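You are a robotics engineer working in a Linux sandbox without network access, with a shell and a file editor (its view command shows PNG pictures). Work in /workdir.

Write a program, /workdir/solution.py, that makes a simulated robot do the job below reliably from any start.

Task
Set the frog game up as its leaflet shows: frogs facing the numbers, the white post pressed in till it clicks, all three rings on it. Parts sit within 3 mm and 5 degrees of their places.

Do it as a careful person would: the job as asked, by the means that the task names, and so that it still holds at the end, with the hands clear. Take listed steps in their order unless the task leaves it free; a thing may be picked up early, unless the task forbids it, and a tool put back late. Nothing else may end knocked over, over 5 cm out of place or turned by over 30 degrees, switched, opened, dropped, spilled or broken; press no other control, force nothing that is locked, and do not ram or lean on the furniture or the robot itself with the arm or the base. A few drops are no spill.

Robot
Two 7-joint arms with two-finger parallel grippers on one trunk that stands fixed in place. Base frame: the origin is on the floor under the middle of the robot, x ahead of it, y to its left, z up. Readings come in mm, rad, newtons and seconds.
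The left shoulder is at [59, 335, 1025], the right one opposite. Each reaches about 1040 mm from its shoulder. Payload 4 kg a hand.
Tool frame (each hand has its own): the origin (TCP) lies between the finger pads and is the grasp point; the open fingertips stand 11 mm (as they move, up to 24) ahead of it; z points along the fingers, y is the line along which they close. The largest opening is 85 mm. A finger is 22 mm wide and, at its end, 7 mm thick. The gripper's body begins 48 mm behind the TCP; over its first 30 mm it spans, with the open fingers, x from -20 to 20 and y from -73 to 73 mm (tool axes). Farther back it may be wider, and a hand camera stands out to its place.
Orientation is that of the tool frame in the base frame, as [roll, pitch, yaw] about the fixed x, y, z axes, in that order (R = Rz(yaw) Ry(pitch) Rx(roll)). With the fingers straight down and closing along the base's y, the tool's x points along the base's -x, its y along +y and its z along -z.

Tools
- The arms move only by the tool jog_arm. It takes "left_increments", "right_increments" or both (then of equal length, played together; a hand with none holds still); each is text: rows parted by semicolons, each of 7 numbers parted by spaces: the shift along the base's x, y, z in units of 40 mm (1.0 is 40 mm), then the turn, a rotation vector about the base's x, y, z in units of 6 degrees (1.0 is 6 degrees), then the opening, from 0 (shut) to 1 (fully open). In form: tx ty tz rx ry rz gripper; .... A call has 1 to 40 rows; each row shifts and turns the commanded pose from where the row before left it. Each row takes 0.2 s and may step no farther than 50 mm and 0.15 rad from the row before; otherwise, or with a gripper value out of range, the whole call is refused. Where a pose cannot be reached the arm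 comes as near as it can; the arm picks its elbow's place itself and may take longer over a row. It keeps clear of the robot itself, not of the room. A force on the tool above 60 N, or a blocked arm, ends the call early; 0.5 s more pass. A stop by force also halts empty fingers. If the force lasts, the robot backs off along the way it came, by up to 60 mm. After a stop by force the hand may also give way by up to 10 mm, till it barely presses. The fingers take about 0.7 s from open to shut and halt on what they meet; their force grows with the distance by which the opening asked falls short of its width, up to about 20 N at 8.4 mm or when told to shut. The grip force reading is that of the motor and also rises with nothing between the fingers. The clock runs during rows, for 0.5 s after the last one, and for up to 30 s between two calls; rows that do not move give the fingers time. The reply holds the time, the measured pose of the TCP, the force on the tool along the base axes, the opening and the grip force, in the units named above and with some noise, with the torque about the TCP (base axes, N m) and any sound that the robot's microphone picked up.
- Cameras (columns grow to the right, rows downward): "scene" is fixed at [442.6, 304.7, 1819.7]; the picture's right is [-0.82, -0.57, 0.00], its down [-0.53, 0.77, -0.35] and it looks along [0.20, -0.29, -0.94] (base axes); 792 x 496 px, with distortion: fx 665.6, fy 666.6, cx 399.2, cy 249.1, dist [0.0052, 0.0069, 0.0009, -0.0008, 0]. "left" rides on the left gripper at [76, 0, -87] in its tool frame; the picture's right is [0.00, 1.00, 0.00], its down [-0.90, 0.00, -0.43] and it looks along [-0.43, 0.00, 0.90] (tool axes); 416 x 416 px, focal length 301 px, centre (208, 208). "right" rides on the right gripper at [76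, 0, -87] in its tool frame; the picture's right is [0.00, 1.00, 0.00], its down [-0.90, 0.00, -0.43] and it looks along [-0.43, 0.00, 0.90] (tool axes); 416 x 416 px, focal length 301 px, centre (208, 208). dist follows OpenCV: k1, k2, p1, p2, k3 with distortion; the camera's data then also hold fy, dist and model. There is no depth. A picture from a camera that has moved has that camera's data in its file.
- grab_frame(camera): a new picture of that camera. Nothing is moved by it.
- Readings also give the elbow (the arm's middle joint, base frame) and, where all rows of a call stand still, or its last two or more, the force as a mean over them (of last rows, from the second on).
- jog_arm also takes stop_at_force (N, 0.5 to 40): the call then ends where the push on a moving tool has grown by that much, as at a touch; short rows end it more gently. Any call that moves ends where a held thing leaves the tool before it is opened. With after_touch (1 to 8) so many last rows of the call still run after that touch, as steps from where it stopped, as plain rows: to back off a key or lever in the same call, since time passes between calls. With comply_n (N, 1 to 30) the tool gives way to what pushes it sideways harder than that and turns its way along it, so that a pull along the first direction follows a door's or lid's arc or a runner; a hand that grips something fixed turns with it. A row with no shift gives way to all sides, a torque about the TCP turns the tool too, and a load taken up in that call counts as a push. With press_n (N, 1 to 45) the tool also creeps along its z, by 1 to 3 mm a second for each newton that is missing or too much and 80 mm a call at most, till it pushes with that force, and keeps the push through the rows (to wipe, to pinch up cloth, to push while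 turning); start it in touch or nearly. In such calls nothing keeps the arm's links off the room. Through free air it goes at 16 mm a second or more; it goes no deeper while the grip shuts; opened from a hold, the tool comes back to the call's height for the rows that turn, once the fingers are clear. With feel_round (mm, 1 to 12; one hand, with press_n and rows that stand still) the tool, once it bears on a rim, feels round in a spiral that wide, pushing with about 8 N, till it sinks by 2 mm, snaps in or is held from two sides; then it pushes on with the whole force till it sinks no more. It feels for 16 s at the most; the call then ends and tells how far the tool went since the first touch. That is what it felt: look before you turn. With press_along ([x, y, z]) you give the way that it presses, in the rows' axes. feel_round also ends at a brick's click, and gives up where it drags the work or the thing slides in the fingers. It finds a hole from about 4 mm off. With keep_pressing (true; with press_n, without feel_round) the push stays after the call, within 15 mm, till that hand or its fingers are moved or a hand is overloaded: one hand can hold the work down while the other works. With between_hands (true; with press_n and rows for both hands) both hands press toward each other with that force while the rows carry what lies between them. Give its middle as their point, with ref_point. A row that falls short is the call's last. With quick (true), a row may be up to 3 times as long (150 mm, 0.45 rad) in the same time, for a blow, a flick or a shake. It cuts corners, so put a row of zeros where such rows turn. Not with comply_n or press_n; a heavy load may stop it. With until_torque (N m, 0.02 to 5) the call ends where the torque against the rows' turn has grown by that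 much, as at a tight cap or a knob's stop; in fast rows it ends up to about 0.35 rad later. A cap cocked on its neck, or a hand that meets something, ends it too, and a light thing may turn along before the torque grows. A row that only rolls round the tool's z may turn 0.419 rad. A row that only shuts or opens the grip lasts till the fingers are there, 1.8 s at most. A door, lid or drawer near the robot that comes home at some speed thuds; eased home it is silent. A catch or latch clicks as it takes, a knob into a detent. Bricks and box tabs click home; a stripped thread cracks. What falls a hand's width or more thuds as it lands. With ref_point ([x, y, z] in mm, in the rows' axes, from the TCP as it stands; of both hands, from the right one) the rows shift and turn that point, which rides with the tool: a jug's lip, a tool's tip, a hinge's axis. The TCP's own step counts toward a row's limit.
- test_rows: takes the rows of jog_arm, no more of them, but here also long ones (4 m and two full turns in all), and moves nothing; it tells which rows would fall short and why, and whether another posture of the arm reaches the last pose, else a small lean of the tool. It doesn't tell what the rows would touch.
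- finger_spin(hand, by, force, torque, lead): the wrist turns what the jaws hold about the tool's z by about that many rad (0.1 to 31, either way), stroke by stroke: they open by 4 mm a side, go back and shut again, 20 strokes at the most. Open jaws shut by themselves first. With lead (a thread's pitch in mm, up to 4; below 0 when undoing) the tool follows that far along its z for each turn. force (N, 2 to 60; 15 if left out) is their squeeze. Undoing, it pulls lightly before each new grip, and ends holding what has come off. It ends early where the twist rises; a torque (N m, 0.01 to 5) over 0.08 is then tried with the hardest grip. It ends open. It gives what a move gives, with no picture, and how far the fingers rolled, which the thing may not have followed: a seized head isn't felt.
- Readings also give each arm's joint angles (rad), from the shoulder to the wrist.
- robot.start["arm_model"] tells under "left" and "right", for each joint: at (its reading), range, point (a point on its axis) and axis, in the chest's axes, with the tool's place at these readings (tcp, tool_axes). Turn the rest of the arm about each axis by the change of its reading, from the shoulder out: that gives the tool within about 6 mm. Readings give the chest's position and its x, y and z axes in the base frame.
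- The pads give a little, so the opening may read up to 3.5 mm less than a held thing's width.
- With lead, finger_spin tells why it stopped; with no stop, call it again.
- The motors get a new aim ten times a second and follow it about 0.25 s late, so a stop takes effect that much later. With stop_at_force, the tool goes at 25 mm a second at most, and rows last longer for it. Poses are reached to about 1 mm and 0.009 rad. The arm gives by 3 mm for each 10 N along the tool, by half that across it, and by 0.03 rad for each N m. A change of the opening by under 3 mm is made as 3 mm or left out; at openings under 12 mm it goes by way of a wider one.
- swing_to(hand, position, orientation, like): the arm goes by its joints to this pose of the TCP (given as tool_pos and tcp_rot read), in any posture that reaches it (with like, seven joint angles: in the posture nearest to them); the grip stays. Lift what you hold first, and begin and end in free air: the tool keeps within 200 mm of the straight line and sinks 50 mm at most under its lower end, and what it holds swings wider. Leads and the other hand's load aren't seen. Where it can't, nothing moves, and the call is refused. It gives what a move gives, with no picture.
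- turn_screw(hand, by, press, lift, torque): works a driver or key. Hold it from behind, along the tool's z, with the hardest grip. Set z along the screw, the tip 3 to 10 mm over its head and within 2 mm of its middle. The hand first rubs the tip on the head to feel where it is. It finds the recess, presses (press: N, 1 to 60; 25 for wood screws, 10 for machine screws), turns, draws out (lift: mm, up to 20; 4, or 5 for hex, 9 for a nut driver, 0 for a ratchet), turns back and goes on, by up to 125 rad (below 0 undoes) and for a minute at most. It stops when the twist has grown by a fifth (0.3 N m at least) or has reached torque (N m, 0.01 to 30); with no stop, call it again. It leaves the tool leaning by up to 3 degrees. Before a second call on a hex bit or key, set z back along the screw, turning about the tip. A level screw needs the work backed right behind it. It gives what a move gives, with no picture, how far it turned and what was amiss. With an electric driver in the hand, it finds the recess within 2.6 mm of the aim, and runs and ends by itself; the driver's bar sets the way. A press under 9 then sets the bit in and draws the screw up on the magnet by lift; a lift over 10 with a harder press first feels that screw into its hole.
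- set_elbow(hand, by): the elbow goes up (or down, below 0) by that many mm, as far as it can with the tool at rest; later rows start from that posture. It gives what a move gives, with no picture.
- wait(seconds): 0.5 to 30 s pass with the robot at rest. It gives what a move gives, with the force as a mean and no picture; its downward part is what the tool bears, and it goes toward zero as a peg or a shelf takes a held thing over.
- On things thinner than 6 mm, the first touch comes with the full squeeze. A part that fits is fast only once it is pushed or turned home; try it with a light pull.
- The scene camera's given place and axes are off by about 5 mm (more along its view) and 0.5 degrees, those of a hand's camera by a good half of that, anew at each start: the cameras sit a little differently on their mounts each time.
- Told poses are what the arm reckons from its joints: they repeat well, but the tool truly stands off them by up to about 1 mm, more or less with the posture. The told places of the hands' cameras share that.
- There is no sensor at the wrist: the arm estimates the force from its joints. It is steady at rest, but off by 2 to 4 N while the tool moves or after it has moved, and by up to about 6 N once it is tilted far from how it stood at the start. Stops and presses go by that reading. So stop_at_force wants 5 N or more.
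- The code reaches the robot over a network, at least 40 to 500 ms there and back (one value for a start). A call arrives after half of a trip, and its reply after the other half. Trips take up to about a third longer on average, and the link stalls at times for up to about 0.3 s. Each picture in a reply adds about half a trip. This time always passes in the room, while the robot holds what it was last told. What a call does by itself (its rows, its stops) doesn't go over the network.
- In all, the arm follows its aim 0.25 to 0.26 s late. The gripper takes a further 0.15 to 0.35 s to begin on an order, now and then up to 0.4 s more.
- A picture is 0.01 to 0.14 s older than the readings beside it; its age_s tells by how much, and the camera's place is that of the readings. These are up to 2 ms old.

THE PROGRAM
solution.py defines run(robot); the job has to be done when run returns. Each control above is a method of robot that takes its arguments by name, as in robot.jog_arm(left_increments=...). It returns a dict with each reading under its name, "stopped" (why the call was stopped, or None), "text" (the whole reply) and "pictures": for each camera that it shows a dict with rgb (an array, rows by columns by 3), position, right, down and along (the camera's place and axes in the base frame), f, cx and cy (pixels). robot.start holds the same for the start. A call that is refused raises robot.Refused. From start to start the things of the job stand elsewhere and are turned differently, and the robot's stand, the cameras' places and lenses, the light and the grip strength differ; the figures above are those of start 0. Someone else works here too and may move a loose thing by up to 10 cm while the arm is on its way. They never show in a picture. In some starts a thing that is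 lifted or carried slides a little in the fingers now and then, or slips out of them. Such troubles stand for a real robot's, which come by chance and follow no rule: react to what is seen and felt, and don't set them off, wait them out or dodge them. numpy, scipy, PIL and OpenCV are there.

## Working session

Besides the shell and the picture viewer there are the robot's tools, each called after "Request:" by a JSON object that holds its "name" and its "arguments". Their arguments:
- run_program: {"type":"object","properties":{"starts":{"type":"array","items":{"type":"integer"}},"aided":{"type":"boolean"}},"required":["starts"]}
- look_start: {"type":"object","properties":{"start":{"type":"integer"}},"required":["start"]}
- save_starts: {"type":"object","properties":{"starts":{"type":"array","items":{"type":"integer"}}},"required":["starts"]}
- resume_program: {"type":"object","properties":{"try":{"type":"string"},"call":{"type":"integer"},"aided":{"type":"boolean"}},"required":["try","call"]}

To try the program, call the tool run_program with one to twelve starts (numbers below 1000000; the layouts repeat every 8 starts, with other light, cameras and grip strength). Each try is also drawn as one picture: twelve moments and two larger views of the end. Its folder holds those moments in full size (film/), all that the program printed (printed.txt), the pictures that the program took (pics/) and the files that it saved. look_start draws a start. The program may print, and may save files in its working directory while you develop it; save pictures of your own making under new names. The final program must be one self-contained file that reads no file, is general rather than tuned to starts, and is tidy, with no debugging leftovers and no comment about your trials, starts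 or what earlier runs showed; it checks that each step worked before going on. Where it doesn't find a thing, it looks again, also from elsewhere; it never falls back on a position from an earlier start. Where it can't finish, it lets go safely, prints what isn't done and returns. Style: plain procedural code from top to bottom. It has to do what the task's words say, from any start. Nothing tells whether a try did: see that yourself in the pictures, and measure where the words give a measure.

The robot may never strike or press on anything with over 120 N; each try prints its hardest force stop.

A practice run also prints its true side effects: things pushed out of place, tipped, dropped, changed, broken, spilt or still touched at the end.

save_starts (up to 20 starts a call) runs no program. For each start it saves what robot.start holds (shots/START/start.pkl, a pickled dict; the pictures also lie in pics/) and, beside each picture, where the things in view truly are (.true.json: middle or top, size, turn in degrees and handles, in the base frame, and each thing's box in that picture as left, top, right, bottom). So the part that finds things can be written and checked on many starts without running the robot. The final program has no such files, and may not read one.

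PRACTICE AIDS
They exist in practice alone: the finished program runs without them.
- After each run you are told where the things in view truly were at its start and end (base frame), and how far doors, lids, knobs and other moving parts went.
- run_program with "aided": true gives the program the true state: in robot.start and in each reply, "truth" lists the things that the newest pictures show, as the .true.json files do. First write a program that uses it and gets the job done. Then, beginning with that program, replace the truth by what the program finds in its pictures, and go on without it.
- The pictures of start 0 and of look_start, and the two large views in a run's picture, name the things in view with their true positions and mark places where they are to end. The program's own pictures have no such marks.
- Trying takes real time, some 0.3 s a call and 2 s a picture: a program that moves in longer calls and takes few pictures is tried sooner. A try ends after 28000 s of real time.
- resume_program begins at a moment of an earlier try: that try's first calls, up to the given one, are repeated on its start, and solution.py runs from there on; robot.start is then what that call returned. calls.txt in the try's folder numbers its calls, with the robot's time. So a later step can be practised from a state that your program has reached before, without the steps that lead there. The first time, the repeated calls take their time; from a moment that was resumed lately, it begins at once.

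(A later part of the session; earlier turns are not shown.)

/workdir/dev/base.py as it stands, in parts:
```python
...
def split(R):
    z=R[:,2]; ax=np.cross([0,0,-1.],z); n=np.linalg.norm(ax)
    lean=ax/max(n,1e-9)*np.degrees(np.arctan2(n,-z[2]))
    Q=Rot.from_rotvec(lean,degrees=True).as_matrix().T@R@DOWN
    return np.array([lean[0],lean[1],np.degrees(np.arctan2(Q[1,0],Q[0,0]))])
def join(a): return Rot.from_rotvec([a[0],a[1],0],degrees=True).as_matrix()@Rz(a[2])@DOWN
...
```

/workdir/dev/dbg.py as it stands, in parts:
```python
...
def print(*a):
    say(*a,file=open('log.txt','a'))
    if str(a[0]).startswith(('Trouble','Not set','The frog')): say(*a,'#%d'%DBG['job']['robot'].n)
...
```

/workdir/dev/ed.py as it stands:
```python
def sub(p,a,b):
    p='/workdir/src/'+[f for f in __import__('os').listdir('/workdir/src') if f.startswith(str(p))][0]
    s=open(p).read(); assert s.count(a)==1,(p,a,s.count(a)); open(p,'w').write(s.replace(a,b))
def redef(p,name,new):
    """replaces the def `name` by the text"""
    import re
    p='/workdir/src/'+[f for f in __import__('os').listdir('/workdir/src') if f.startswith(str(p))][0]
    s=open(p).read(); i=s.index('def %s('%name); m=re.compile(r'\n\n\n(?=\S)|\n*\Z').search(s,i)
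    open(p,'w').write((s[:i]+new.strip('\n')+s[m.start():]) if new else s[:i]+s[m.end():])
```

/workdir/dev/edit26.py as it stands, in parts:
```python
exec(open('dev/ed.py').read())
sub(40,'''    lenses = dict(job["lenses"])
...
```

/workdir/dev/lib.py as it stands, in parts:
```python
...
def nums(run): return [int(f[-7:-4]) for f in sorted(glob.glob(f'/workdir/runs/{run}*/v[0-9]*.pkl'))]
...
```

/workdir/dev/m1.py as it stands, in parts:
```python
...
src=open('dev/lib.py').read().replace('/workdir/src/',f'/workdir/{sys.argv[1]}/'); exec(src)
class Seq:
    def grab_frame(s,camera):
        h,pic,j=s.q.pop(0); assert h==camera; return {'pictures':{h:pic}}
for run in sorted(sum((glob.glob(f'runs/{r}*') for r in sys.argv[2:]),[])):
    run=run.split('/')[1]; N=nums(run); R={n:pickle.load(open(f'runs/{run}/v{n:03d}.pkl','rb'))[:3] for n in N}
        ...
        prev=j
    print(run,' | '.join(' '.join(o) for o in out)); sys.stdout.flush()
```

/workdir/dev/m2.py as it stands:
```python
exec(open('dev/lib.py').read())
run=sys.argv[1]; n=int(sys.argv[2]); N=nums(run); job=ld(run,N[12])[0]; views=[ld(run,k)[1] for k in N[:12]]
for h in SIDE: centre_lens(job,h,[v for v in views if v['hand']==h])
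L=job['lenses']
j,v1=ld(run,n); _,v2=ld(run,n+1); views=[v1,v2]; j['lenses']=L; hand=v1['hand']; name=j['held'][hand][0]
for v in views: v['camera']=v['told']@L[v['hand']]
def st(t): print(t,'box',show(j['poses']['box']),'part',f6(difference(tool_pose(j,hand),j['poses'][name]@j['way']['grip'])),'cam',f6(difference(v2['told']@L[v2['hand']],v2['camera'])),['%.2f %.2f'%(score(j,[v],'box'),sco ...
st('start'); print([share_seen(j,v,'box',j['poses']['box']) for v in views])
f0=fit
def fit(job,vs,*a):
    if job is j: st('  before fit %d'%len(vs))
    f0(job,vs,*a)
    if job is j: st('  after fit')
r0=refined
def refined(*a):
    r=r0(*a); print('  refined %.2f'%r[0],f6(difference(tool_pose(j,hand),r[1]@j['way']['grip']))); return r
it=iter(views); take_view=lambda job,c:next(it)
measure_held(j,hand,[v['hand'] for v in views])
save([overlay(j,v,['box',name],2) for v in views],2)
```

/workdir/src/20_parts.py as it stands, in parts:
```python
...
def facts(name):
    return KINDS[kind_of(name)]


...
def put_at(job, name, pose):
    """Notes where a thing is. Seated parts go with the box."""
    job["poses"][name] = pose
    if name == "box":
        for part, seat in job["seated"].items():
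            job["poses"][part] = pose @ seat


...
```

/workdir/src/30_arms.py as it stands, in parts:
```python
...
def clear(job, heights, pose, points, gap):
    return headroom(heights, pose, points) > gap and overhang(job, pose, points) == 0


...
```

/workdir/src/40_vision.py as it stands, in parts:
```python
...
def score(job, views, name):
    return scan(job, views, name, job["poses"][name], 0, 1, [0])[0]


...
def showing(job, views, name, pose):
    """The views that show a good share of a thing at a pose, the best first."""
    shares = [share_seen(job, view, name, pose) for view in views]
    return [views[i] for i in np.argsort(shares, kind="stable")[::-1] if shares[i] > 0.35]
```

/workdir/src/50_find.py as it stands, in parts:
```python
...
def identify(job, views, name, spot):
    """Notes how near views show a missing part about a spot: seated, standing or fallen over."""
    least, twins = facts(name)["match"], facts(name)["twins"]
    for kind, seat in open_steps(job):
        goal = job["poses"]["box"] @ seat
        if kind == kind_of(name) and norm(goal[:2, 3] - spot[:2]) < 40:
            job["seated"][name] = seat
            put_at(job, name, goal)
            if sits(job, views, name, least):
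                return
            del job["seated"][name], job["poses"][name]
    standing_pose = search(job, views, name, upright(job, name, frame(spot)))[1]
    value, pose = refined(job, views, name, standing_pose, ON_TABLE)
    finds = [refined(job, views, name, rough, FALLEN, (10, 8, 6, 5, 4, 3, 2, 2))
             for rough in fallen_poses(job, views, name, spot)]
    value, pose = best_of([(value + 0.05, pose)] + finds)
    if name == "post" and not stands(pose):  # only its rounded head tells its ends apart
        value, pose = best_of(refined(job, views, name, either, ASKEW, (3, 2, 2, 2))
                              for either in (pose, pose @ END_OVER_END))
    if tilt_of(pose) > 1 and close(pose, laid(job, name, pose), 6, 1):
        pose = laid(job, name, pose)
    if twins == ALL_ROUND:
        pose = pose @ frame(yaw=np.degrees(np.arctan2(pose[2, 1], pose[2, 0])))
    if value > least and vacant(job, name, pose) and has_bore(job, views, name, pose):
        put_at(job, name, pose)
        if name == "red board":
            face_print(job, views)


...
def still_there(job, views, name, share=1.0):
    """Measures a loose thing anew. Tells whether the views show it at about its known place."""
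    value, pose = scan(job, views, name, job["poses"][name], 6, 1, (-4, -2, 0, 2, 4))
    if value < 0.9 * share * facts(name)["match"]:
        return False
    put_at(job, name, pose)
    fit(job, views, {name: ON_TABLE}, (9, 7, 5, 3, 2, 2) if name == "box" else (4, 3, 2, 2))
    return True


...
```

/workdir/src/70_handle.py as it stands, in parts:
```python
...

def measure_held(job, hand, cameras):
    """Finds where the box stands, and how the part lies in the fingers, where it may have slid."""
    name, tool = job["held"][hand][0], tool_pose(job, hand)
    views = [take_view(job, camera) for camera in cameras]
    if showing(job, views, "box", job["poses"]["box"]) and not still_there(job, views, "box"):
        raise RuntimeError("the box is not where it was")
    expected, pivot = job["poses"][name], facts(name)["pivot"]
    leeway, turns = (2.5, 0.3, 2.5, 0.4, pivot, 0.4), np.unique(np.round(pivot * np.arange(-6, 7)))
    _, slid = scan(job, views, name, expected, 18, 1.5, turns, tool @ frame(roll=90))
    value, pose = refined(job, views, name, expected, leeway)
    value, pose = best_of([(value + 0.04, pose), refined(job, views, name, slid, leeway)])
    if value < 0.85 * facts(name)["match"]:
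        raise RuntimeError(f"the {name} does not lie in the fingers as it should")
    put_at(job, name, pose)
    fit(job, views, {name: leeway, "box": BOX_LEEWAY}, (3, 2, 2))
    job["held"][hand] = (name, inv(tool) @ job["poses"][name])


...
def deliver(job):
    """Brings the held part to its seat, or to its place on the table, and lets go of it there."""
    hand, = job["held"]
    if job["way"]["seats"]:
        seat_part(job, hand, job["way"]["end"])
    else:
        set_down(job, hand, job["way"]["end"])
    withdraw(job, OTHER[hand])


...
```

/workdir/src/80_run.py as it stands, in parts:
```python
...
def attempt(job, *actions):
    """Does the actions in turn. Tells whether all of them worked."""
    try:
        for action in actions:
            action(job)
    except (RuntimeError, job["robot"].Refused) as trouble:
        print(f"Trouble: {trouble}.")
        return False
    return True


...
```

```bash
cd /workdir; python - <<'E'
exec(open('dev/ed.py').read())
sub(70,'''    if showing(job, views, "box", job["poses"]["box"]) and not still_there(job, views, "box"):
''','''    if job["way"]["seats"] and not still_there(job, views, "box"):
''')
sub(70,'value + 0.04','value + 0.05')
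s=open('dev/m1.py').read()
s=s.replace("for run in sorted(","""sc0=scan; LOW=[]
def scan(job,views,name,*a):
    r=sc0(job,views,name,*a)
    if name=='box' and a[1]>0: LOW.append(round(r[0],2))
    return r
for run in sorted(""").replace("print(run,","print(run,sorted(LOW)[:3],").replace("sys.stdout.flush()","sys.stdout.flush(); LOW.clear()")
open('dev/m1.py','w').write(s)
E
(python dev/m1.py src 028_start57 028_start53 028_start55 028_start58 028_start59 028_start61 028_start62 > v/m1a.txt) & (python dev/m1.py src 028_start54 023_start41 028_start63 028_start52 023_start4[3469] > v/m1b.txt); wait; cat v/m1a.txt v/m1b.txt
```

```text
028_start53 [np.float64(0.68), np.float64(0.69), np.float64(0.73)] sma2l56 d0.4 d0.8 SEAT 0.5 1.1 | sma1l82 d0.5 d0.9 SEAT 0.5 0.5 | biggl108 d0.4 d0.2 SEAT 0.3 0.4 | spirl134 d0.9 d0.7 SEAT 1.5 0.0 | bri1r161 d0.5 d0.2 SEAT 0.6 0.9 | bri2r188 d0.5 d0.3 SEAT 0.4 0.6 | reddl215 d0.4 d1.5 SEAT 0.2 0.2 | blu2r242 d0.4 d1.8 SEAT 0.4 -0.1 | blu1r270 d0.1 d0.7 SEAT 0.3 -0.3 | postr298 d0.3 | rin2l328 d0.6 | rin3l352 d4.2 | rin1l376 d0.6
028_start55 [np.float64(0.61), np.float64(0.63), np.float64(0.65)] sma1l58 d0.3 d0.5 SEAT 0.7 0.2 | sma2l84 d0.6 d0.3 SEAT 0.3 0.5 | biggl112 d0.1 d0.5 SEAT 0.4 0.2 | spirl138 d0.9 d0.4 SEAT 0.7 0.5 | bri2r165 d0.5 d0.5 SEAT 0.4 0.8 | bri1r191 d0.3 d0.4 SEAT 0.4 0.7 | reddr242 d0.3 d0.9 SEAT 0.6 0.4 | blu1r269 d0.6 d0.6 SEAT 0.6 0.1 | blu2r295 d0.2 d0.8 SEAT 0.2 -0.0 | postr321 d1.3 | rin3l351 d0.6 | rin2l375 d0.4 | rin1l399 d0.2
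028_start57 [np.float64(0.55), np.float64(0.56), np.float64(0.6)] sma2l59 d0.4 d0.2 SEAT 0.1 1.0 | sma1l85 d0.4 d1.5 SEAT 0.7 1.1 | biggl112 d0.3 d0.3 SEAT 0.5 0.3 | spirl138 d0.3 d0.3 SEAT 0.9 0.2 | bri2r165 d0.7 d0.5 SEAT 0.4 0.6 | bri1r194 d0.4 d3.2 SEAT 1.2 0.8 d5.4 d0.2 d0.3 SEAT 0.3 0.8 | reddl269 d0.6 d0.4 SEAT 0.8 0.9 | blu1r296 d1.5 d2.3 SEAT 2.3 1.4 | blu2r322 d1.1 d1.1 SEAT 0.6 0.4 | postr348 d0.2 | rin3l378 d0.9 | rin2l402 d0.3 | rin1l426 d0.2
028_start58 [np.float64(0.62), np.float64(0.64), np.float64(0.66)] sma1l57 d2.2 d1.4 SEAT 1.4 2.2 | sma2l85 d0.8 d0.6 SEAT 0.3 1.0 | biggl113 d0.1 d0.0 SEAT 0.4 0.3 | spirl139 d0.1 d0.5 SEAT 0.9 -0.6 | bri2r166 d0.4 d0.7 SEAT 0.5 0.4 | bri1r193 d0.1 d1.1 SEAT 0.4 0.3 | reddr220 d0.4 d0.8 SEAT 0.3 0.3 | blu2r247 d0.4 d6.1 SEAT 7.0 -1.5 | blu1r275 d0.3 d0.6 SEAT 0.1 -0.2 | postr301 d0.2 | rin2l331 d0.3 | rin3l355 d0.3 | rin1l379 d0.5
028_start59 [np.float64(0.6), np.float64(0.61), np.float64(0.62)] sma2l57 d0.3 d0.9 SEAT 0.4 0.4 | sma1l83 d2.7 d1.9 SEAT 0.4 0.3 | biggl109 d0.3 d0.3 SEAT 0.6 0.3 | spirl135 d0.4 d0.4 SEAT 0.8 0.2 | bri1r162 d0.3 d0.6 SEAT 0.3 0.5 | bri2r189 d2.0 d1.8 SEAT 0.2 0.5 | reddr215 d0.4 d0.4 SEAT 0.3 0.3 | blu1r242 d0.6 d1.4 SEAT 0.8 0.1 | blu2r268 d0.3 d0.5 SEAT 0.2 -0.2 | postr294 d0.5 | rin3l324 d1.2 | rin1l348 d0.6 | rin2l372 d0.3
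028_start61 [np.float64(0.57), np.float64(0.59), np.float64(0.6)] sma1r57 d0.4 d0.9 SEAT 0.3 0.2 | sma2l84 d0.2 d0.3 SEAT 0.6 0.7 | biggl110 d0.9 d0.5 SEAT 0.5 0.3 | spirl136 d0.3 d0.6 SEAT 0.7 0.4 | bri1r163 d0.2 d0.5 SEAT 0.4 0.6 | bri2r190 d0.4 d0.5 SEAT 0.6 0.7 | reddl217 d0.3 d1.7 SEAT 0.6 0.1 | blu1r244 d1.3 d1.1 SEAT 0.4 0.4 | blu2r270 d1.1 d0.9 SEAT 0.2 -0.1 | postr296 d0.5 | rin2l326 d1.0 | rin3l350 d1.1 | rin1l374 d0.5
028_start62 [np.float64(0.69), np.float64(0.69), np.float64(0.7)] sma2l60 d0.1 d0.7 SEAT 0.3 0.9 | sma1l86 d1.9 d1.2 SEAT 0.5 1.2 | biggl114 d0.2 d0.2 SEAT 0.4 0.4 | spirl140 d0.3 d0.3 SEAT 1.1 0.2 | bri1r167 d0.5 d1.0 SEAT 0.4 0.5 | bri2r194 d0.3 d0.4 SEAT 0.5 0.6 | reddr220 d0.3 d0.8 SEAT 0.2 0.2 | blu2r250 d0.4 d1.9 SEAT 0.3 0.2 | blu1r278 d0.5 d0.4 SEAT 0.4 0.1 | postr304 d0.3 | rin3l335 d0.7 | rin2l359 d0.6 | rin1l383 d0.4
023_start41 [np.float64(0.6), np.float64(0.61), np.float64(0.63)] sma2l57 d0.3 d0.2 SEAT 0.3 1.2 | sma1l83 d2.0 d1.2 SEAT 0.2 0.7 | biggl111 d0.2 d0.3 SEAT 0.3 0.2 | spirl138 d0.4 d0.3 SEAT 1.2 0.3 | bri2r165 d0.3 d0.5 SEAT 0.5 0.7 | bri1r192 d0.5 d1.0 SEAT 0.8 0.7 | reddl219 d0.4 d0.7 SEAT 0.4 0.2 | blu2r246 d0.5 d1.7 SEAT 0.5 -0.1 | blu1r274 d0.2 d1.7 SEAT 0.8 0.5 | postr302 d0.9 | rin3l332 d0.1 | rin2l356 d0.4 | rin1l380 d1.3
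023_start43 [np.float64(0.59), np.float64(0.61), np.float64(0.62)] sma2l57 d0.3 d1.3 SEAT 0.7 0.9 | sma1l83 d0.3 d1.1 SEAT 0.7 0.8 d1.0 d0.3 d1.1 SEAT 1.2 0.8 | biggl161 d0.4 d0.2 SEAT 0.4 0.4 | spirl187 d0.3 d0.1 SEAT 0.7 0.2 | bri1r214 d0.3 d0.2 SEAT 0.6 0.8 | bri2r241 d0.3 d0.3 SEAT 0.3 0.7 | reddr267 d0.6 d0.9 SEAT 0.6 -0.0 | blu1r294 d0.7 d0.9 SEAT 0.5 0.4 | blu2r321 d0.2 d0.9 SEAT 0.4 0.1 | postr349 d0.6 | rin3l379 d0.1 | rin1l403 d0.4 | rin2l427 d0.4
023_start44 [np.float64(0.63), np.float64(0.65), np.float64(0.67)] sma2l58 d0.4 d0.4 SEAT 0.3 0.6 | sma1l84 d2.2 d0.7 SEAT 1.5 1.7 | biggl112 d0.3 d0.2 SEAT 0.5 0.5 | spirl138 d0.2 d0.4 SEAT 0.7 0.5 | bri2r165 d0.4 d0.8 SEAT 0.4 0.7 | bri1r192 d0.3 d0.2 SEAT 0.2 1.1 | reddr218 d0.4 d0.6 SEAT 0.5 0.4 | blu2r245 d0.3 d1.7 SEAT 1.2 0.8 | blu1r271 d0.3 d0.4 SEAT 0.4 0.0 | postr297 d0.1 | rin2l327 d0.6 | rin3l351 d0.3 | rin1l375 d0.4
023_start46 [np.float64(0.63), np.float64(0.64), np.float64(0.65)] sma1l56 d0.2 d0.4 SEAT 0.3 0.7 | sma2l82 d0.1 d0.4 SEAT 0.2 0.7 | biggl108 d0.2 d0.1 SEAT 0.5 0.4 | spirl134 d0.1 d0.2 SEAT 0.4 0.3 | bri2r161 d0.5 d0.6 SEAT 1.0 0.9 | bri1r188 d0.2 d0.4 SEAT 0.7 0.6 | reddr214 d0.3 d0.6 SEAT 0.9 0.1 | blu2r244 d0.3 d0.9 SEAT 0.2 0.0 | blu1r270 d0.6 d0.8 SEAT 1.6 0.3 | postr296 d0.8 | rin2l326 d0.3 | rin1l350 d0.7 | rin3l374 d0.9
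023_start49 [np.float64(0.68), np.float64(0.68), np.float64(0.68)] sma2l58 d0.3 d1.0 SEAT 0.3 1.0 | sma1l84 d0.4 d1.6 SEAT 0.2 1.1 | biggl166 d0.3 d0.1 SEAT 0.5 0.3 | spirl192 d0.3 d0.1 SEAT 1.3 0.3 | bri2r219 d0.5 d0.1 SEAT 0.4 0.6 | bri1r246 d0.4 d0.5 SEAT 0.1 0.7 | reddl273 d0.7 d1.1 SEAT 0.5 0.0 | blu1r302 d0.4 d1.8 SEAT 0.4 -0.1 | blu2r330 d0.5 d0.4 SEAT 0.4 0.1 | postr356 d0.3 | rin3l386 d0.2 | rin2l410 d0.3 | rin1l434 d0.2
028_start52 [np.float64(0.6), np.float64(0.62), np.float64(0.62)] sma2l59 d0.8 d0.2 SEAT 0.1 0.7 | sma1l85 d1.9 d0.4 SEAT 0.4 0.8 | biggl113 d0.3 d0.3 SEAT 0.3 0.3 | spirl139 d0.4 d0.5 SEAT 0.8 0.3 | bri2r166 d0.6 d0.8 SEAT 0.5 0.6 | bri1r193 d0.2 d0.3 SEAT 0.7 1.1 | reddr219 d0.3 d0.9 SEAT 0.6 0.4 | blu2r248 d0.5 d1.0 SEAT 0.6 0.1 | blu1r274 d0.2 d0.3 SEAT 0.4 -0.1 | postr300 d0.5 | rin1l330 d0.3 | rin2l354 d0.2 | rin3l378 d1.3
028_start54 [np.float64(0.64), np.float64(0.65), np.float64(0.67)] sma1l57 d1.4 d0.4 SEAT 0.9 0.5 | sma2l85 d2.7 d1.6 SEAT 0.3 0.9 | biggl111 d0.6 d0.6 SEAT 0.5 0.2 | spirl139 d0.2 d0.4 SEAT 0.9 0.1 | bri1r166 d0.5 d0.7 SEAT 0.1 0.7 | bri2r192 d0.2 d0.4 SEAT 0.4 0.7 | reddr218 d0.5 d1.2 SEAT 0.4 0.2 | blu1r248 d1.1 d1.5 SEAT 0.2 -0.1 | blu2r276 d0.3 d0.4 SEAT 0.3 0.6 | postr302 d0.4 | rin3l332 d0.5 | rin1l356 d0.4 | rin2l380 d0.2
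028_start63 [np.float64(0.61), np.float64(0.61), np.float64(0.63)] sma1l57 d0.2 d0.3 SEAT 0.5 0.8 | sma2l83 d0.7 d0.8 SEAT 0.5 0.4 | biggl111 d0.3 d0.5 SEAT 0.5 0.4 | spirl137 d0.4 d0.6 SEAT 0.4 0.4 | bri2r164 d0.2 d0.5 SEAT 1.1 1.2 | bri1r190 d2.9 d2.7 SEAT 0.5 0.6 | reddr240 d0.5 d1.5 SEAT 1.6 0.2 | blu1r269 d0.9 d1.0 SEAT 1.0 0.3 | blu2r295 d0.9 d0.4 SEAT 0.5 -0.1 | postr323 d1.1 | rin3l354 d1.1 | rin2l378 d1.1 | rin1l402 d0.7
```

```bash
cd /workdir; python - <<'E'
exec(open('dev/lib.py').read())
print([n for n in nums('028_start58') if 245<n<265]); print([n for n in nums('028_start57') if 294<n<312])
E
grep -n "#24[89]\|#25[0-9]" runs/028_start58/log.txt
```

```text
[247, 248, 251, 252, 259, 260, 263, 264]
[296, 297, 300, 301, 306, 307, 310, 311]
145:  #248 fit box 0.66 [-0.17 0.87 -0.00 0.02 -0.01 0.10]
146:  #248 held blue board 2 0.79 [-0.96 0.85 0.35 0.44 0.31 0.00]
147:  #248 held blue board 2 0.79 [-0.96 0.85 0.35 0.44 0.31 0.00]
148:  #248 fit blue board 2 0.79 [-0.32 0.12 0.15 -0.05 0.23 -0.08]; box 0.63 [-0.47 0.31 -0.15 0.06 -0.01 -0.02]
149:  #252 held blue board 2 0.79 [-0.01 0.09 -0.36 -0.08 0.04 -0.07]
150:  #252 held blue board 2 0.79 [-0.01 0.09 -0.36 -0.08 0.04 -0.07]
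151:  #252 fit blue board 2 0.79 [-0.00 0.04 0.04 0.01 0.00 -0.00]; box 0.70 [-0.01 0.39 -0.26 0.02 0.02 0.03]
152:    #255 off seat [0.44 -0.54 11.20 0.08 -0.15 0.07] [-0.6, -3.1, 6.6]
153:    #256 jog_a [('press', 7)] [-0.4, -3.0, 6.5] 8.0 
154:    #256 off seat [0.68 -0.69 11.30 0.08 -0.23 0.10] [-0.4, -3.0, 6.5]
155:    #257 jog_a [('press', 12), ('feel_', 4)] [1.7, -1.9, 0.6] 8.0 the right went: [-1.2, -3.0, -11.3] | stopped in row 3 (right hand): it sank and bears again, or is held from two sides
156:    #257 off seat [-1.06 -1.78 0.16 -1.05 -1.76 -0.30] [1.7, -1.9, 0.6]
157:    #258 jog_a [('press', 12)] [-2.0, -4.5, 11.3] 8.0 
158:    #258 off seat [-0.84 -1.81 -0.04 -1.05 -1.76 -0.30] [-2.0, -4.5, 11.3]
```

```bash
cd /workdir; python dev/m2.py 028_start58 259; cp v/a.png v/b.png;  python dev/m2.py 028_start57 306; python - <<'E'
import cv2,numpy as np
a=np.vstack([cv2.imread('/workdir/v/b.png'),cv2.imread('/workdir/v/a.png')]); cv2.imwrite('/workdir/v/b.png',a)
E
```

```text
start box (697.8 -3.1 803.5 | -19.2 0.0 0.1) part [-0.37 0.69 -0.54 -0.51 -0.30 -0.31] cam [0.00 -0.00 0.00 0.00 0.00 0.00] ['0.00 0.78', '0.69 0.65']
[np.float64(0.11666666666666667), np.float64(0.25)]
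  before fit 2 box (698.8 -3.1 803.5 | -19.2 0.0 0.1) part [-0.37 0.69 -0.54 -0.51 -0.30 -0.31] cam [0.00 -0.00 0.00 0.00 0.00 0.00] ['0.00 0.78', '0.72 0.65']
  after fit box (702.2 0.2 803.8 | -17.3 0.0 0.1) part [-0.37 0.69 -0.54 -0.51 -0.30 -0.31] cam [-0.22 -0.13 0.22 0.03 -0.05 0.02] ['-0.00 0.78', '0.52 0.65']
  refined 0.73 [0.13 0.51 0.04 -0.66 -1.45 -0.42]
  refined 0.73 [0.13 0.51 0.04 -0.66 -1.45 -0.42]
  before fit 2 box (702.2 0.2 803.8 | -17.3 0.0 0.1) part [0.13 0.51 0.04 -0.66 -1.45 -0.42] cam [-0.22 -0.13 0.22 0.03 -0.05 0.02] ['-0.00 0.76', '0.52 0.69']
  after fit box (702.2 0.8 804.6 | -17.4 0.2 -0.0) part [0.14 0.48 0.34 -0.70 -1.52 -0.43] cam [-0.20 -0.10 0.33 0.04 -0.07 0.05] ['-0.01 0.73', '0.53 0.68']
start box (676.9 -32.2 803.0 | 10.7 -0.3 0.2) part [1.52 1.11 1.00 -1.56 0.28 0.03] cam [0.00 0.00 -0.00 -0.00 -0.00 -0.00] ['0.15 0.20', '0.52 0.55']
[np.float64(0.1), np.float64(0.26666666666666666)]
  before fit 2 box (674.9 -30.2 803.0 | 10.7 -0.3 0.2) part [1.52 1.11 1.00 -1.56 0.28 0.03] cam [0.00 0.00 -0.00 -0.00 -0.00 -0.00] ['0.44 0.20', '0.67 0.55']
  after fit box (676.1 -30.2 802.8 | 11.1 -0.3 0.3) part [1.52 1.11 1.00 -1.56 0.28 0.03] cam [-0.45 0.65 -1.16 0.02 -0.03 -0.05] ['0.46 0.20', '0.69 0.53']
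  refined 0.25 [1.36 1.20 -0.30 -1.49 -0.15 0.42]
  refined 0.39 [-0.72 0.45 2.74 -1.80 -0.27 1.39]Traceback (most recent call last):
  File "/workdir/dev/m2.py", line 18, in <module>
    measure_held(j,hand,[v['hand'] for v in views])
    ~~~~~~~~~~~~^^^^^^^^^^^^^^^^^^^^^^^^^^^^^^^^^^^
  File "<string>", line 1689, in measure_held
RuntimeError: the blue board 1 does not lie in the fingers as it should
```

View /workdir/v/b.png

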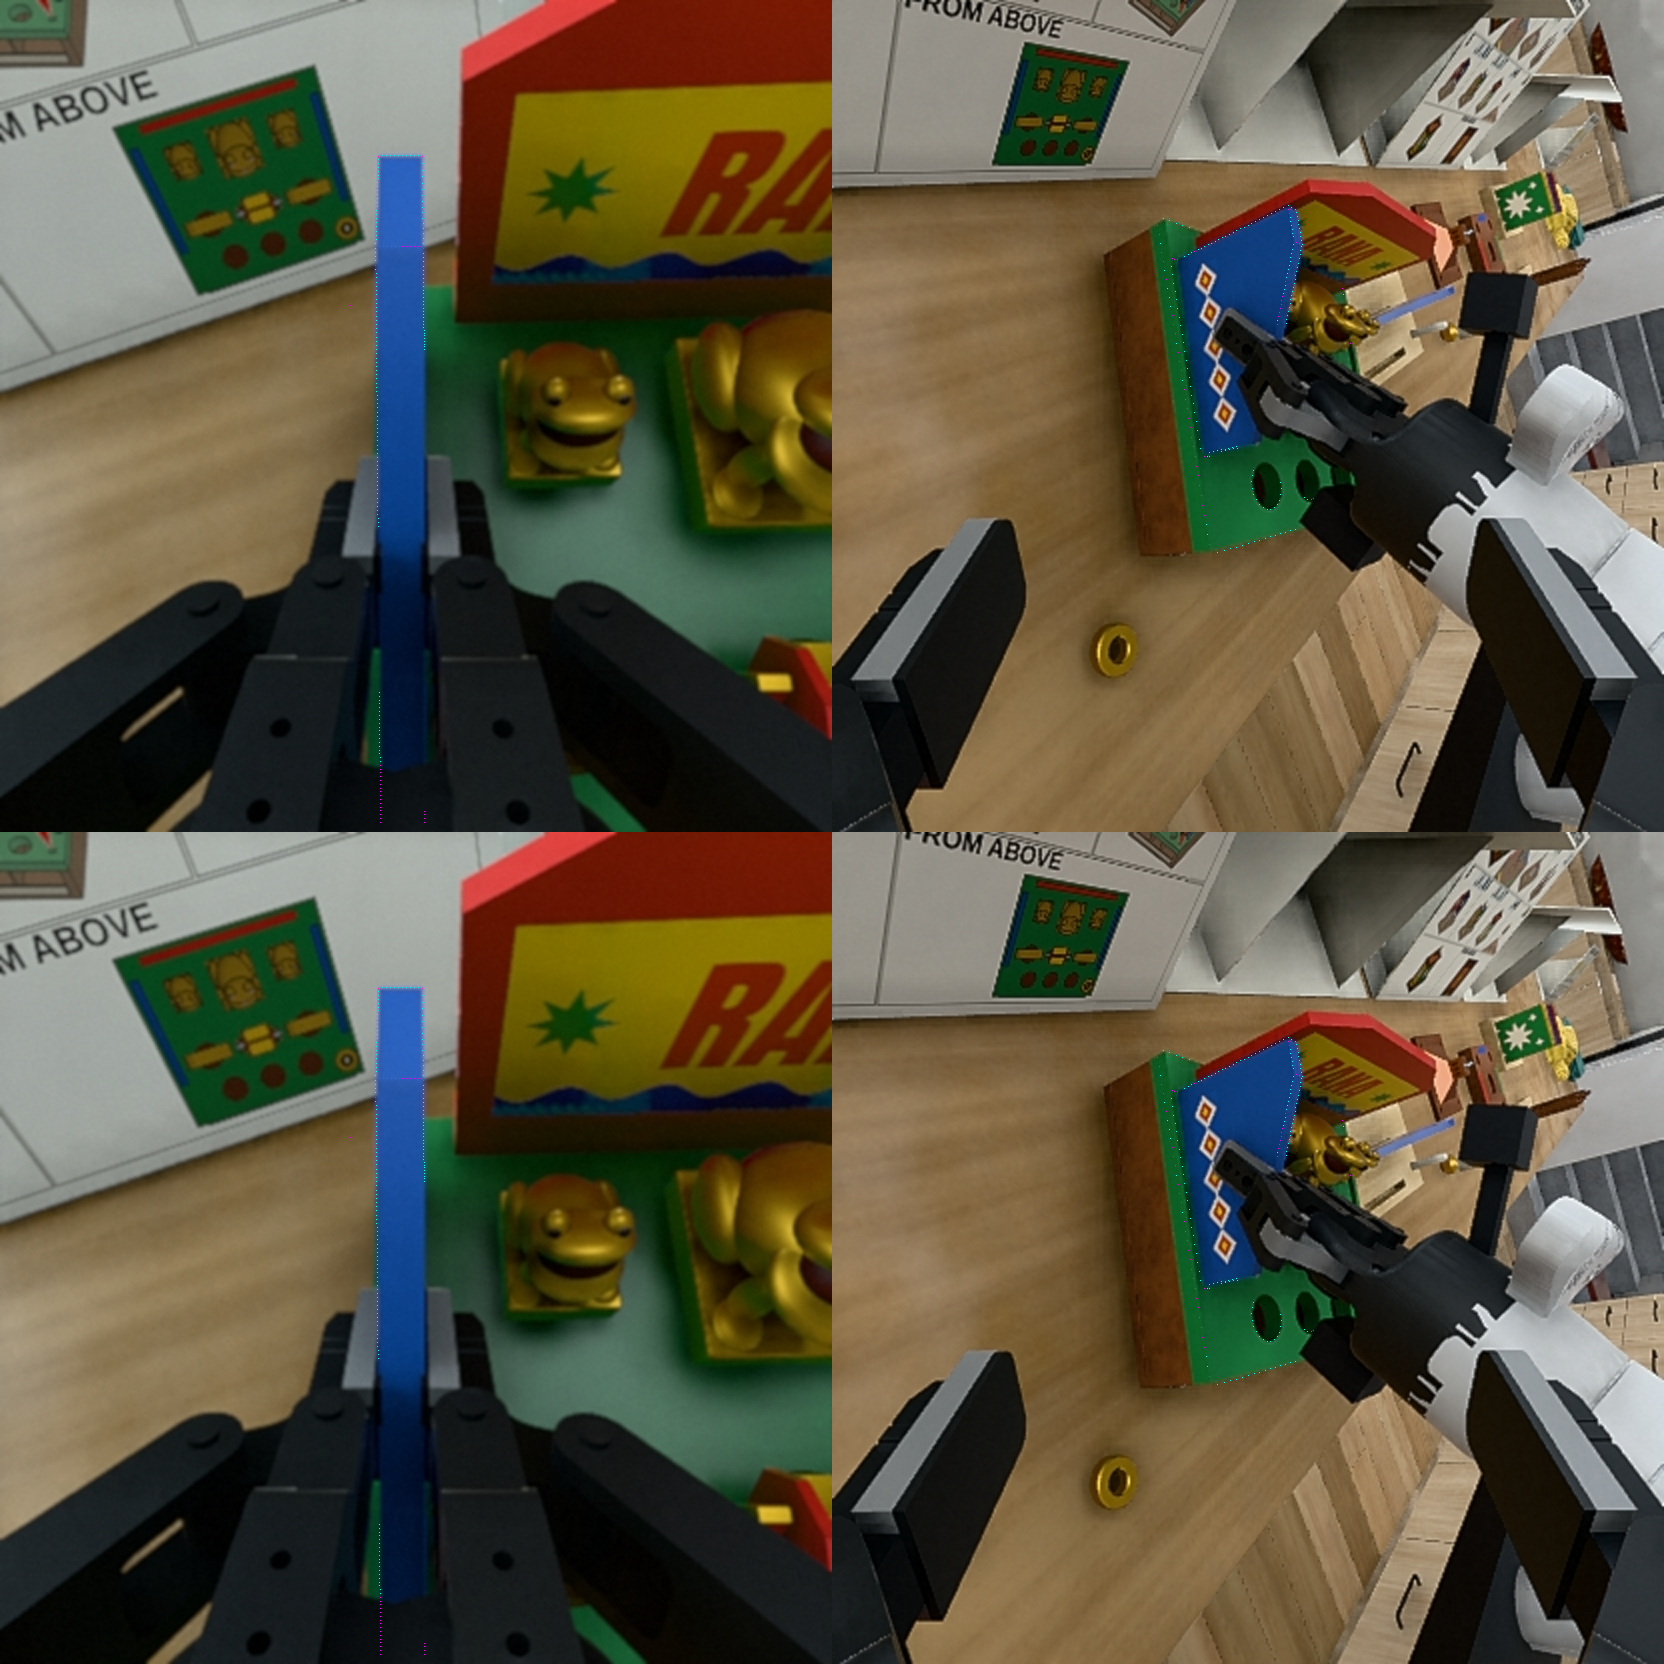

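```bash
cd /workdir; python - <<'E'
exec(open('dev/ed.py').read())
sub(50,'(9, 7, 5, 3, 2, 2) if name == "box" else (4, 3, 2, 2)','(4, 3, 2, 2)')
sub(70,'''    if job["way"]["seats"] and not still_there(job, views, "box"):
        raise RuntimeError("the box is not where it was")
''','''    if job["way"]["seats"]:
        measure_box(job, views)
''')
sub(70,'''def measure_held(''','''def measure_box(job, views):
    """Finds the box as the holding hand sees it, and makes the other hand's view agree."""
    if not still_there(job, views, "box"):
        raise RuntimeError("the box is not where it was")
    for view in views:
        value, pose = scan(job, [view], "box", job["poses"]["box"], 6, 1, [0])
        if value > max(score(job, [view], "box") + 0.1, facts("box")["match"]):
            if view["hand"] in job["held"]:
                put_at(job, "box", pose)
            else:
                view["camera"] = job["poses"]["box"] @ inv(pose) @ view["camera"]


def measure_held(''')
s=open('dev/m1.py').read()
s=s.replace("a[1]>0:","len(a[3])>1:").replace("round(r[0],2)","round(float(r[0]),2)")
s=s.replace("print(run,sorted(LOW)[:3],' | '.join(' '.join(o) for o in out))","print(run,sorted(LOW)[:3],' | '.join(' '.join(o) for o in out if bad(o)))")
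s=s.replace("class Seq:","""def bad(o): return any(x.startswith('the') or (x[0]=='d' and float(x[1:])>2.4) or (x[0]=='S' and max(abs(float(y)) for y in x.split()[1:])>1.4) for x in o[1:])
class Seq:""")
open('dev/m1.py','w').write(s)
E
(python dev/m1.py src 028_start57 028_start53 028_start55 028_start58 028_start59 028_start61 028_start62 > v/m1a.txt) & (python dev/m1.py src 028_start54 023_start41 028_start63 028_start52 023_start4[3469] > v/m1b.txt); wait; cat v/m1a.txt v/m1b.txt
```

```text
028_start53 [0.68, 0.69, 0.73] spirl134 d0.9 d0.7 SEAT 1.5 0.0 | rin3l352 d4.3
028_start55 [0.61, 0.63, 0.65] 
028_start57 [0.56, 0.56, 0.6] bri1r194 d0.4 d3.4 SEAT 1.2 0.8 d5.5 d0.2 d0.3 SEAT 0.4 0.8 | blu1r296 d1.5 d2.3 SEAT 2.3 1.4
028_start58 [0.62, 0.64, 0.66] sma1l57 d2.2 d1.4 SEAT 1.4 2.2
028_start59 [0.6, 0.61, 0.62] 
028_start61 [0.57, 0.59, 0.6] 
028_start62 [0.69, 0.69, 0.7] 
023_start41 [0.6, 0.61, 0.63] 
023_start43 [0.59, 0.61, 0.62] sma1l83 d0.3 d1.2 SEAT 0.7 0.8 d1.1 d2.5 d1.4 SEAT 1.2 0.8
023_start44 [0.63, 0.65, 0.67] 
023_start46 [0.63, 0.64, 0.65] blu1r270 d0.6 d0.8 SEAT 1.6 0.3
023_start49 [0.68, 0.68, 0.68] 
028_start52 [0.6, 0.62, 0.62] 
028_start54 [0.64, 0.65, 0.67] sma2l85 d2.7 d1.6 SEAT 0.3 0.9
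028_start63 [0.61, 0.61, 0.64] bri1r190 d2.9 d2.7 SEAT 0.5 0.6 | reddr240 d0.5 d1.5 SEAT 1.6 0.2
```

```bash
cd /workdir; for f in runs/02[138]_*/log.txt runs/01[5-9]_*/log.txt runs/020_*/log.txt; do t=$(grep -h "^Trouble" $f | sed 's/Trouble: //' | cut -c1-45 | tr '\n' '|'); [ -n "$t" ] && echo "$(echo $f | cut -d/ -f2) $t" | cut -c1-260; done; cat runs/028_start60/printed.txt | head -30; grep -n "survey\|==\|Trouble" runs/028_start60/log.txt | cut -c1-420 | head -14
```

```text
021_start28 the bridge 2 did not go into its seat.|
021_start29 the bridge 2 did not go into its seat.|
021_start30 the spinner slipped out of the fingers.|the bridge 1 did not go into its seat.|
021_start33 the bridge 2 did not go into its seat.|
021_start34 the bridge 1 did not go into its seat.|
021_start36 the bridge 2 did not go into its seat.|the bridge 2 did not go into its seat.|the bridge 1 did not go into its seat.|the bridge 1 did not go into its seat.|the bridge 1 did not go into its seat.|the bridge 1 did not go into its seat.|
021_start37 the blue board 1 did not go into its seat.|
023_start42 the big frog is not where it was.|
023_start43 the small frog 1 did not go into its seat.|the big frog is not where it was.|
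023_start47 the ring 1 slipped out of the fingers.|
023_start49 the big frog slipped out of the fingers.|
023_start51 the ring 1 slipped out of the fingers.|
028_start56 the small frog 2 slipped out of the fingers.|the small frog 2 slipped out of the fingers.|no grip brings a small frog to its seat.|no grip brings a small frog to its seat.|no grip brings a small frog to its seat.|no grip brings a small frog to its 
028_start57 the bridge 1 did not go into its seat.|the bridge 1 has left its seat.|
028_start60 the box is not where it was.|the left hand did not get through (None).|no grip brings a red board to its seat.|no grip brings a red board to its seat.|no grip brings a red board to its seat.|no grip brings a red board to its seat.|no grip brings a 
017_start1 the bridge 1 did not go into its seat.|the blue board 1 did not go into its seat.|the blue board 1 did not go into its seat.|the blue board 1 did not go into its seat.|the blue board 1 did not go into its seat.|the blue board 1 did not go into its s
018_start2 the small frog 1 slipped out of the fingers.|the small frog 1 is not where it was.|no loose small frog is to be seen.|the small frog 1 did not go into its seat.|the small frog 1 did not go into its seat.|the small frog 1 did not go into its seat.|th
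018_start7 the ring 1 did not go into its seat.|the ring 1 did not go into its seat.|the ring 1 did not go into its seat.|the ring 1 did not go into its seat.|
019_start16 the ring 2 slipped out of the fingers.|
019_start17 the spinner has left its seat.|the spinner is not where it was.|the post did not go into its seat.|the right hand did not get through (None).|
019_start18 the small frog 1 slipped out of the fingers.|the small frog 1 is not where it was.|the fingers met something on their way to the|
019_start21 the spinner has left its seat.|the spinner has left its seat.|the big frog has left its seat.|
019_start23 the bridge 1 slipped out of the fingers.|the ring 3 slipped out of the fingers.|
019_start25 the post did not go into its seat.|the post slipped out of the fingers.|
019_start26 the bridge 1 slipped out of the fingers.|
019_start27 the ring 3 slipped out of the fingers.|
020_start19 the left hand did not get through (None).|no grip brings a big frog to its seat.|no grip brings a big frog to its seat.|no grip brings a big frog to its seat.|no grip brings a big frog to its seat.|no grip brings a big frog to its seat.|no grip bri
020_start23 the box is not where it was.|the small frog 1 slipped out of the fingers.|no loose bridge is to be seen.|the post has left its seat.|the ring 2 did not go into its seat.|the ring 2 did not go into its seat.|the ring 2 did not go into its seat.|the 
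020_start25 the fingers missed the ring 1.|no grip brings a small frog to its seat.|no grip brings a small frog to its seat.|no grip brings a small frog to its seat.|no grip brings a small frog to its seat.|no grip brings a small frog to its seat.|no grip brin
Trouble: the box is not where it was. #57
Trouble: the left hand did not get through (None). #72
Trouble: no grip brings a red board to its seat. #365
Trouble: no grip brings a red board to its seat. #476
Trouble: no grip brings a red board to its seat. #494
Trouble: no grip brings a red board to its seat. #510
Trouble: no grip brings a red board to its seat. #527
Trouble: no grip brings a red board to its seat. #543
Not set up: red board, blue board, blue board, post, ring, ring, ring, the post's click #546
5:survey #33 box 738 -9 804 1; red board 747 -277 745 -15; holder 697 -263 740 -15; blue board 1 702 -244 745 -15; spinner 602 208 755 9; blue board 2 652 -230 745 -15; post 637 -330 747 -6; ring 1 525 81 740 -0; ring 2 617 272 740 -1; ring 3 621 346 740 0; big frog 721 248 740 -13; bridge 1 560 -219 740 19; small frog 1 711 172 740 -4; bridge 2 538 -329 740 159; small frog 2 777 375 740 -12 MISSING []
10:== small frog 2 left cost 0.1 w30 lean 25>25  t 215.8 call 46
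12:Trouble: the box is not where it was.
18:survey #67 holder 697 -263 740 -15; spinner 602 208 755 9; ring 1 525 81 740 3; ring 2 617 272 740 -1; ring 3 621 346 740 0; big frog 721 248 740 -13; bridge 1 559 -219 741 19; small frog 1 711 173 740 -5; bridge 2 537 -329 740 159; small frog 2 519 401 982 -0; box 728 -98 804 -6 MISSING ['red board', 'blue board 1', 'blue board 2', 'post']
19:Trouble: the left hand did not get through (None).
51:survey #208 holder 697 -263 740 -15; spinner 602 208 755 8; ring 1 525 81 740 4; ring 2 617 272 740 -1; ring 3 621 346 740 1; big frog 722 248 740 -13; bridge 1 559 -219 741 19; small frog 1 711 173 741 -4; bridge 2 537 -329 741 159; box 728 -98 804 -6; small frog 2 772 136 740 -1; red board 754 -313 742 -6; blue board 1 703 -286 745 -7; blue board 2 651 -282 745 -7 MISSING ['post']
52:== small frog 2 left cost 1.7 w30 lean 40>40  t 878.4 call 208
69:== small frog 1 left cost 0.7 w30 lean 30>30  t 940.5 call 234
86:== big frog left cost 3.4 w46 lean 30>30  t 1000.3 call 260
103:== spinner left cost 2.3 w56 lean 20>20  t 1058.5 call 286
120:== bridge 2 right cost 0.6 w16 lean 20>20  t 1114.5 call 312
138:== bridge 1 right cost 0.8 w16 lean 25>25  t 1184.3 call 339
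155:Trouble: no grip brings a red board to its seat.
180:survey #476 holder 697 -263 740 -15; ring 1 525 81 740 8; ring 2 617 272 740 -1; ring 3 621 346 740 14; box 728 -98 804 -6; red board 753 -312 743 -6; blue board 1 703 -286 745 -7; blue board 2 651 -282 745 -7; post 827 -24 809 83 MISSING []
```

```bash
cd /workdir; for f in runs/02[138]_*/log.txt runs/01[89]_*/log.txt runs/020_*/log.txt; do grep -B4 -A14 "slipped" $f | grep "^==\|slipped\|forget\|identify" | cut -c1-150 | sed "s|^|$(echo $f | cut -d/ -f2) |" | grep -v "^.*== " ; done | grep -v Trouble | head -50
```

```text
021_start30   #135 forget spinner (638.9 108.2 837.5 | -7.8 0.1 0.0)
021_start30   #158 identify spinner [630.  33. 819.] -> no 0.20
021_start30   #165 identify spinner [662. 185. 755.] -> (673.4 194.2 754.9 | 128.2 0.0 -0.0) tilt 0 score 0.49 
023_start47   #397 forget ring 1 (555.8 191.6 762.1 | 0.7 0.0 0.0)
023_start47   #421 identify ring 1 [556. 192. 744.] -> (556.3 190.8 739.9 | 50.7 -0.0 -0.0) tilt 0 score 0.75 
023_start49   #110 forget big frog (759.4 122.9 828.3 | 4.2 0.1 -0.3)
023_start49   #133 identify big frog [778. 158. 773.] -> (782.9 160.9 740.7 | 15.6 0.0 0.0) tilt 0 score 0.72 
023_start51   #372 forget ring 1 (565.9 58.3 820.7 | 6.4 0.0 0.2)
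023_start51   #396 identify ring 1 [560.  94. 745.] -> (560.5 93.4 739.9 | 45.9 -0.0 0.0) tilt 0 score 0.72 
028_start56   #80 forget small frog 2 (745.4 349.1 793.0 | 25.5 -0.1 -0.1)
028_start56   #106 identify small frog 2 [750. 349. 763.] -> (767.5 356.4 757.2 | 30.2 -85.2 -7.0) tilt 85 score 0.70 
028_start56   #142 forget small frog 2 (690.2 109.6 822.5 | 7.3 2.1 0.5)
028_start56   #167 identify small frog 2 [699. 138. 763.] -> (685.1 137.9 757.1 | -174.7 -85.4 2.5) tilt 85 score 0.59 
020_start23   #138 forget box (733.9 -37.7 804.0 | -21.3 0.0 0.0)
020_start23   #140 forget small frog 1 (564.6 323.2 957.7 | -3.7 8.9 -0.5)
020_start23   #163 identify small frog 1 [542. 334. 763.] -> (559.7 334.8 758.8 | -84.3 -3.8 100.5) tilt 100 score 0.67 
```

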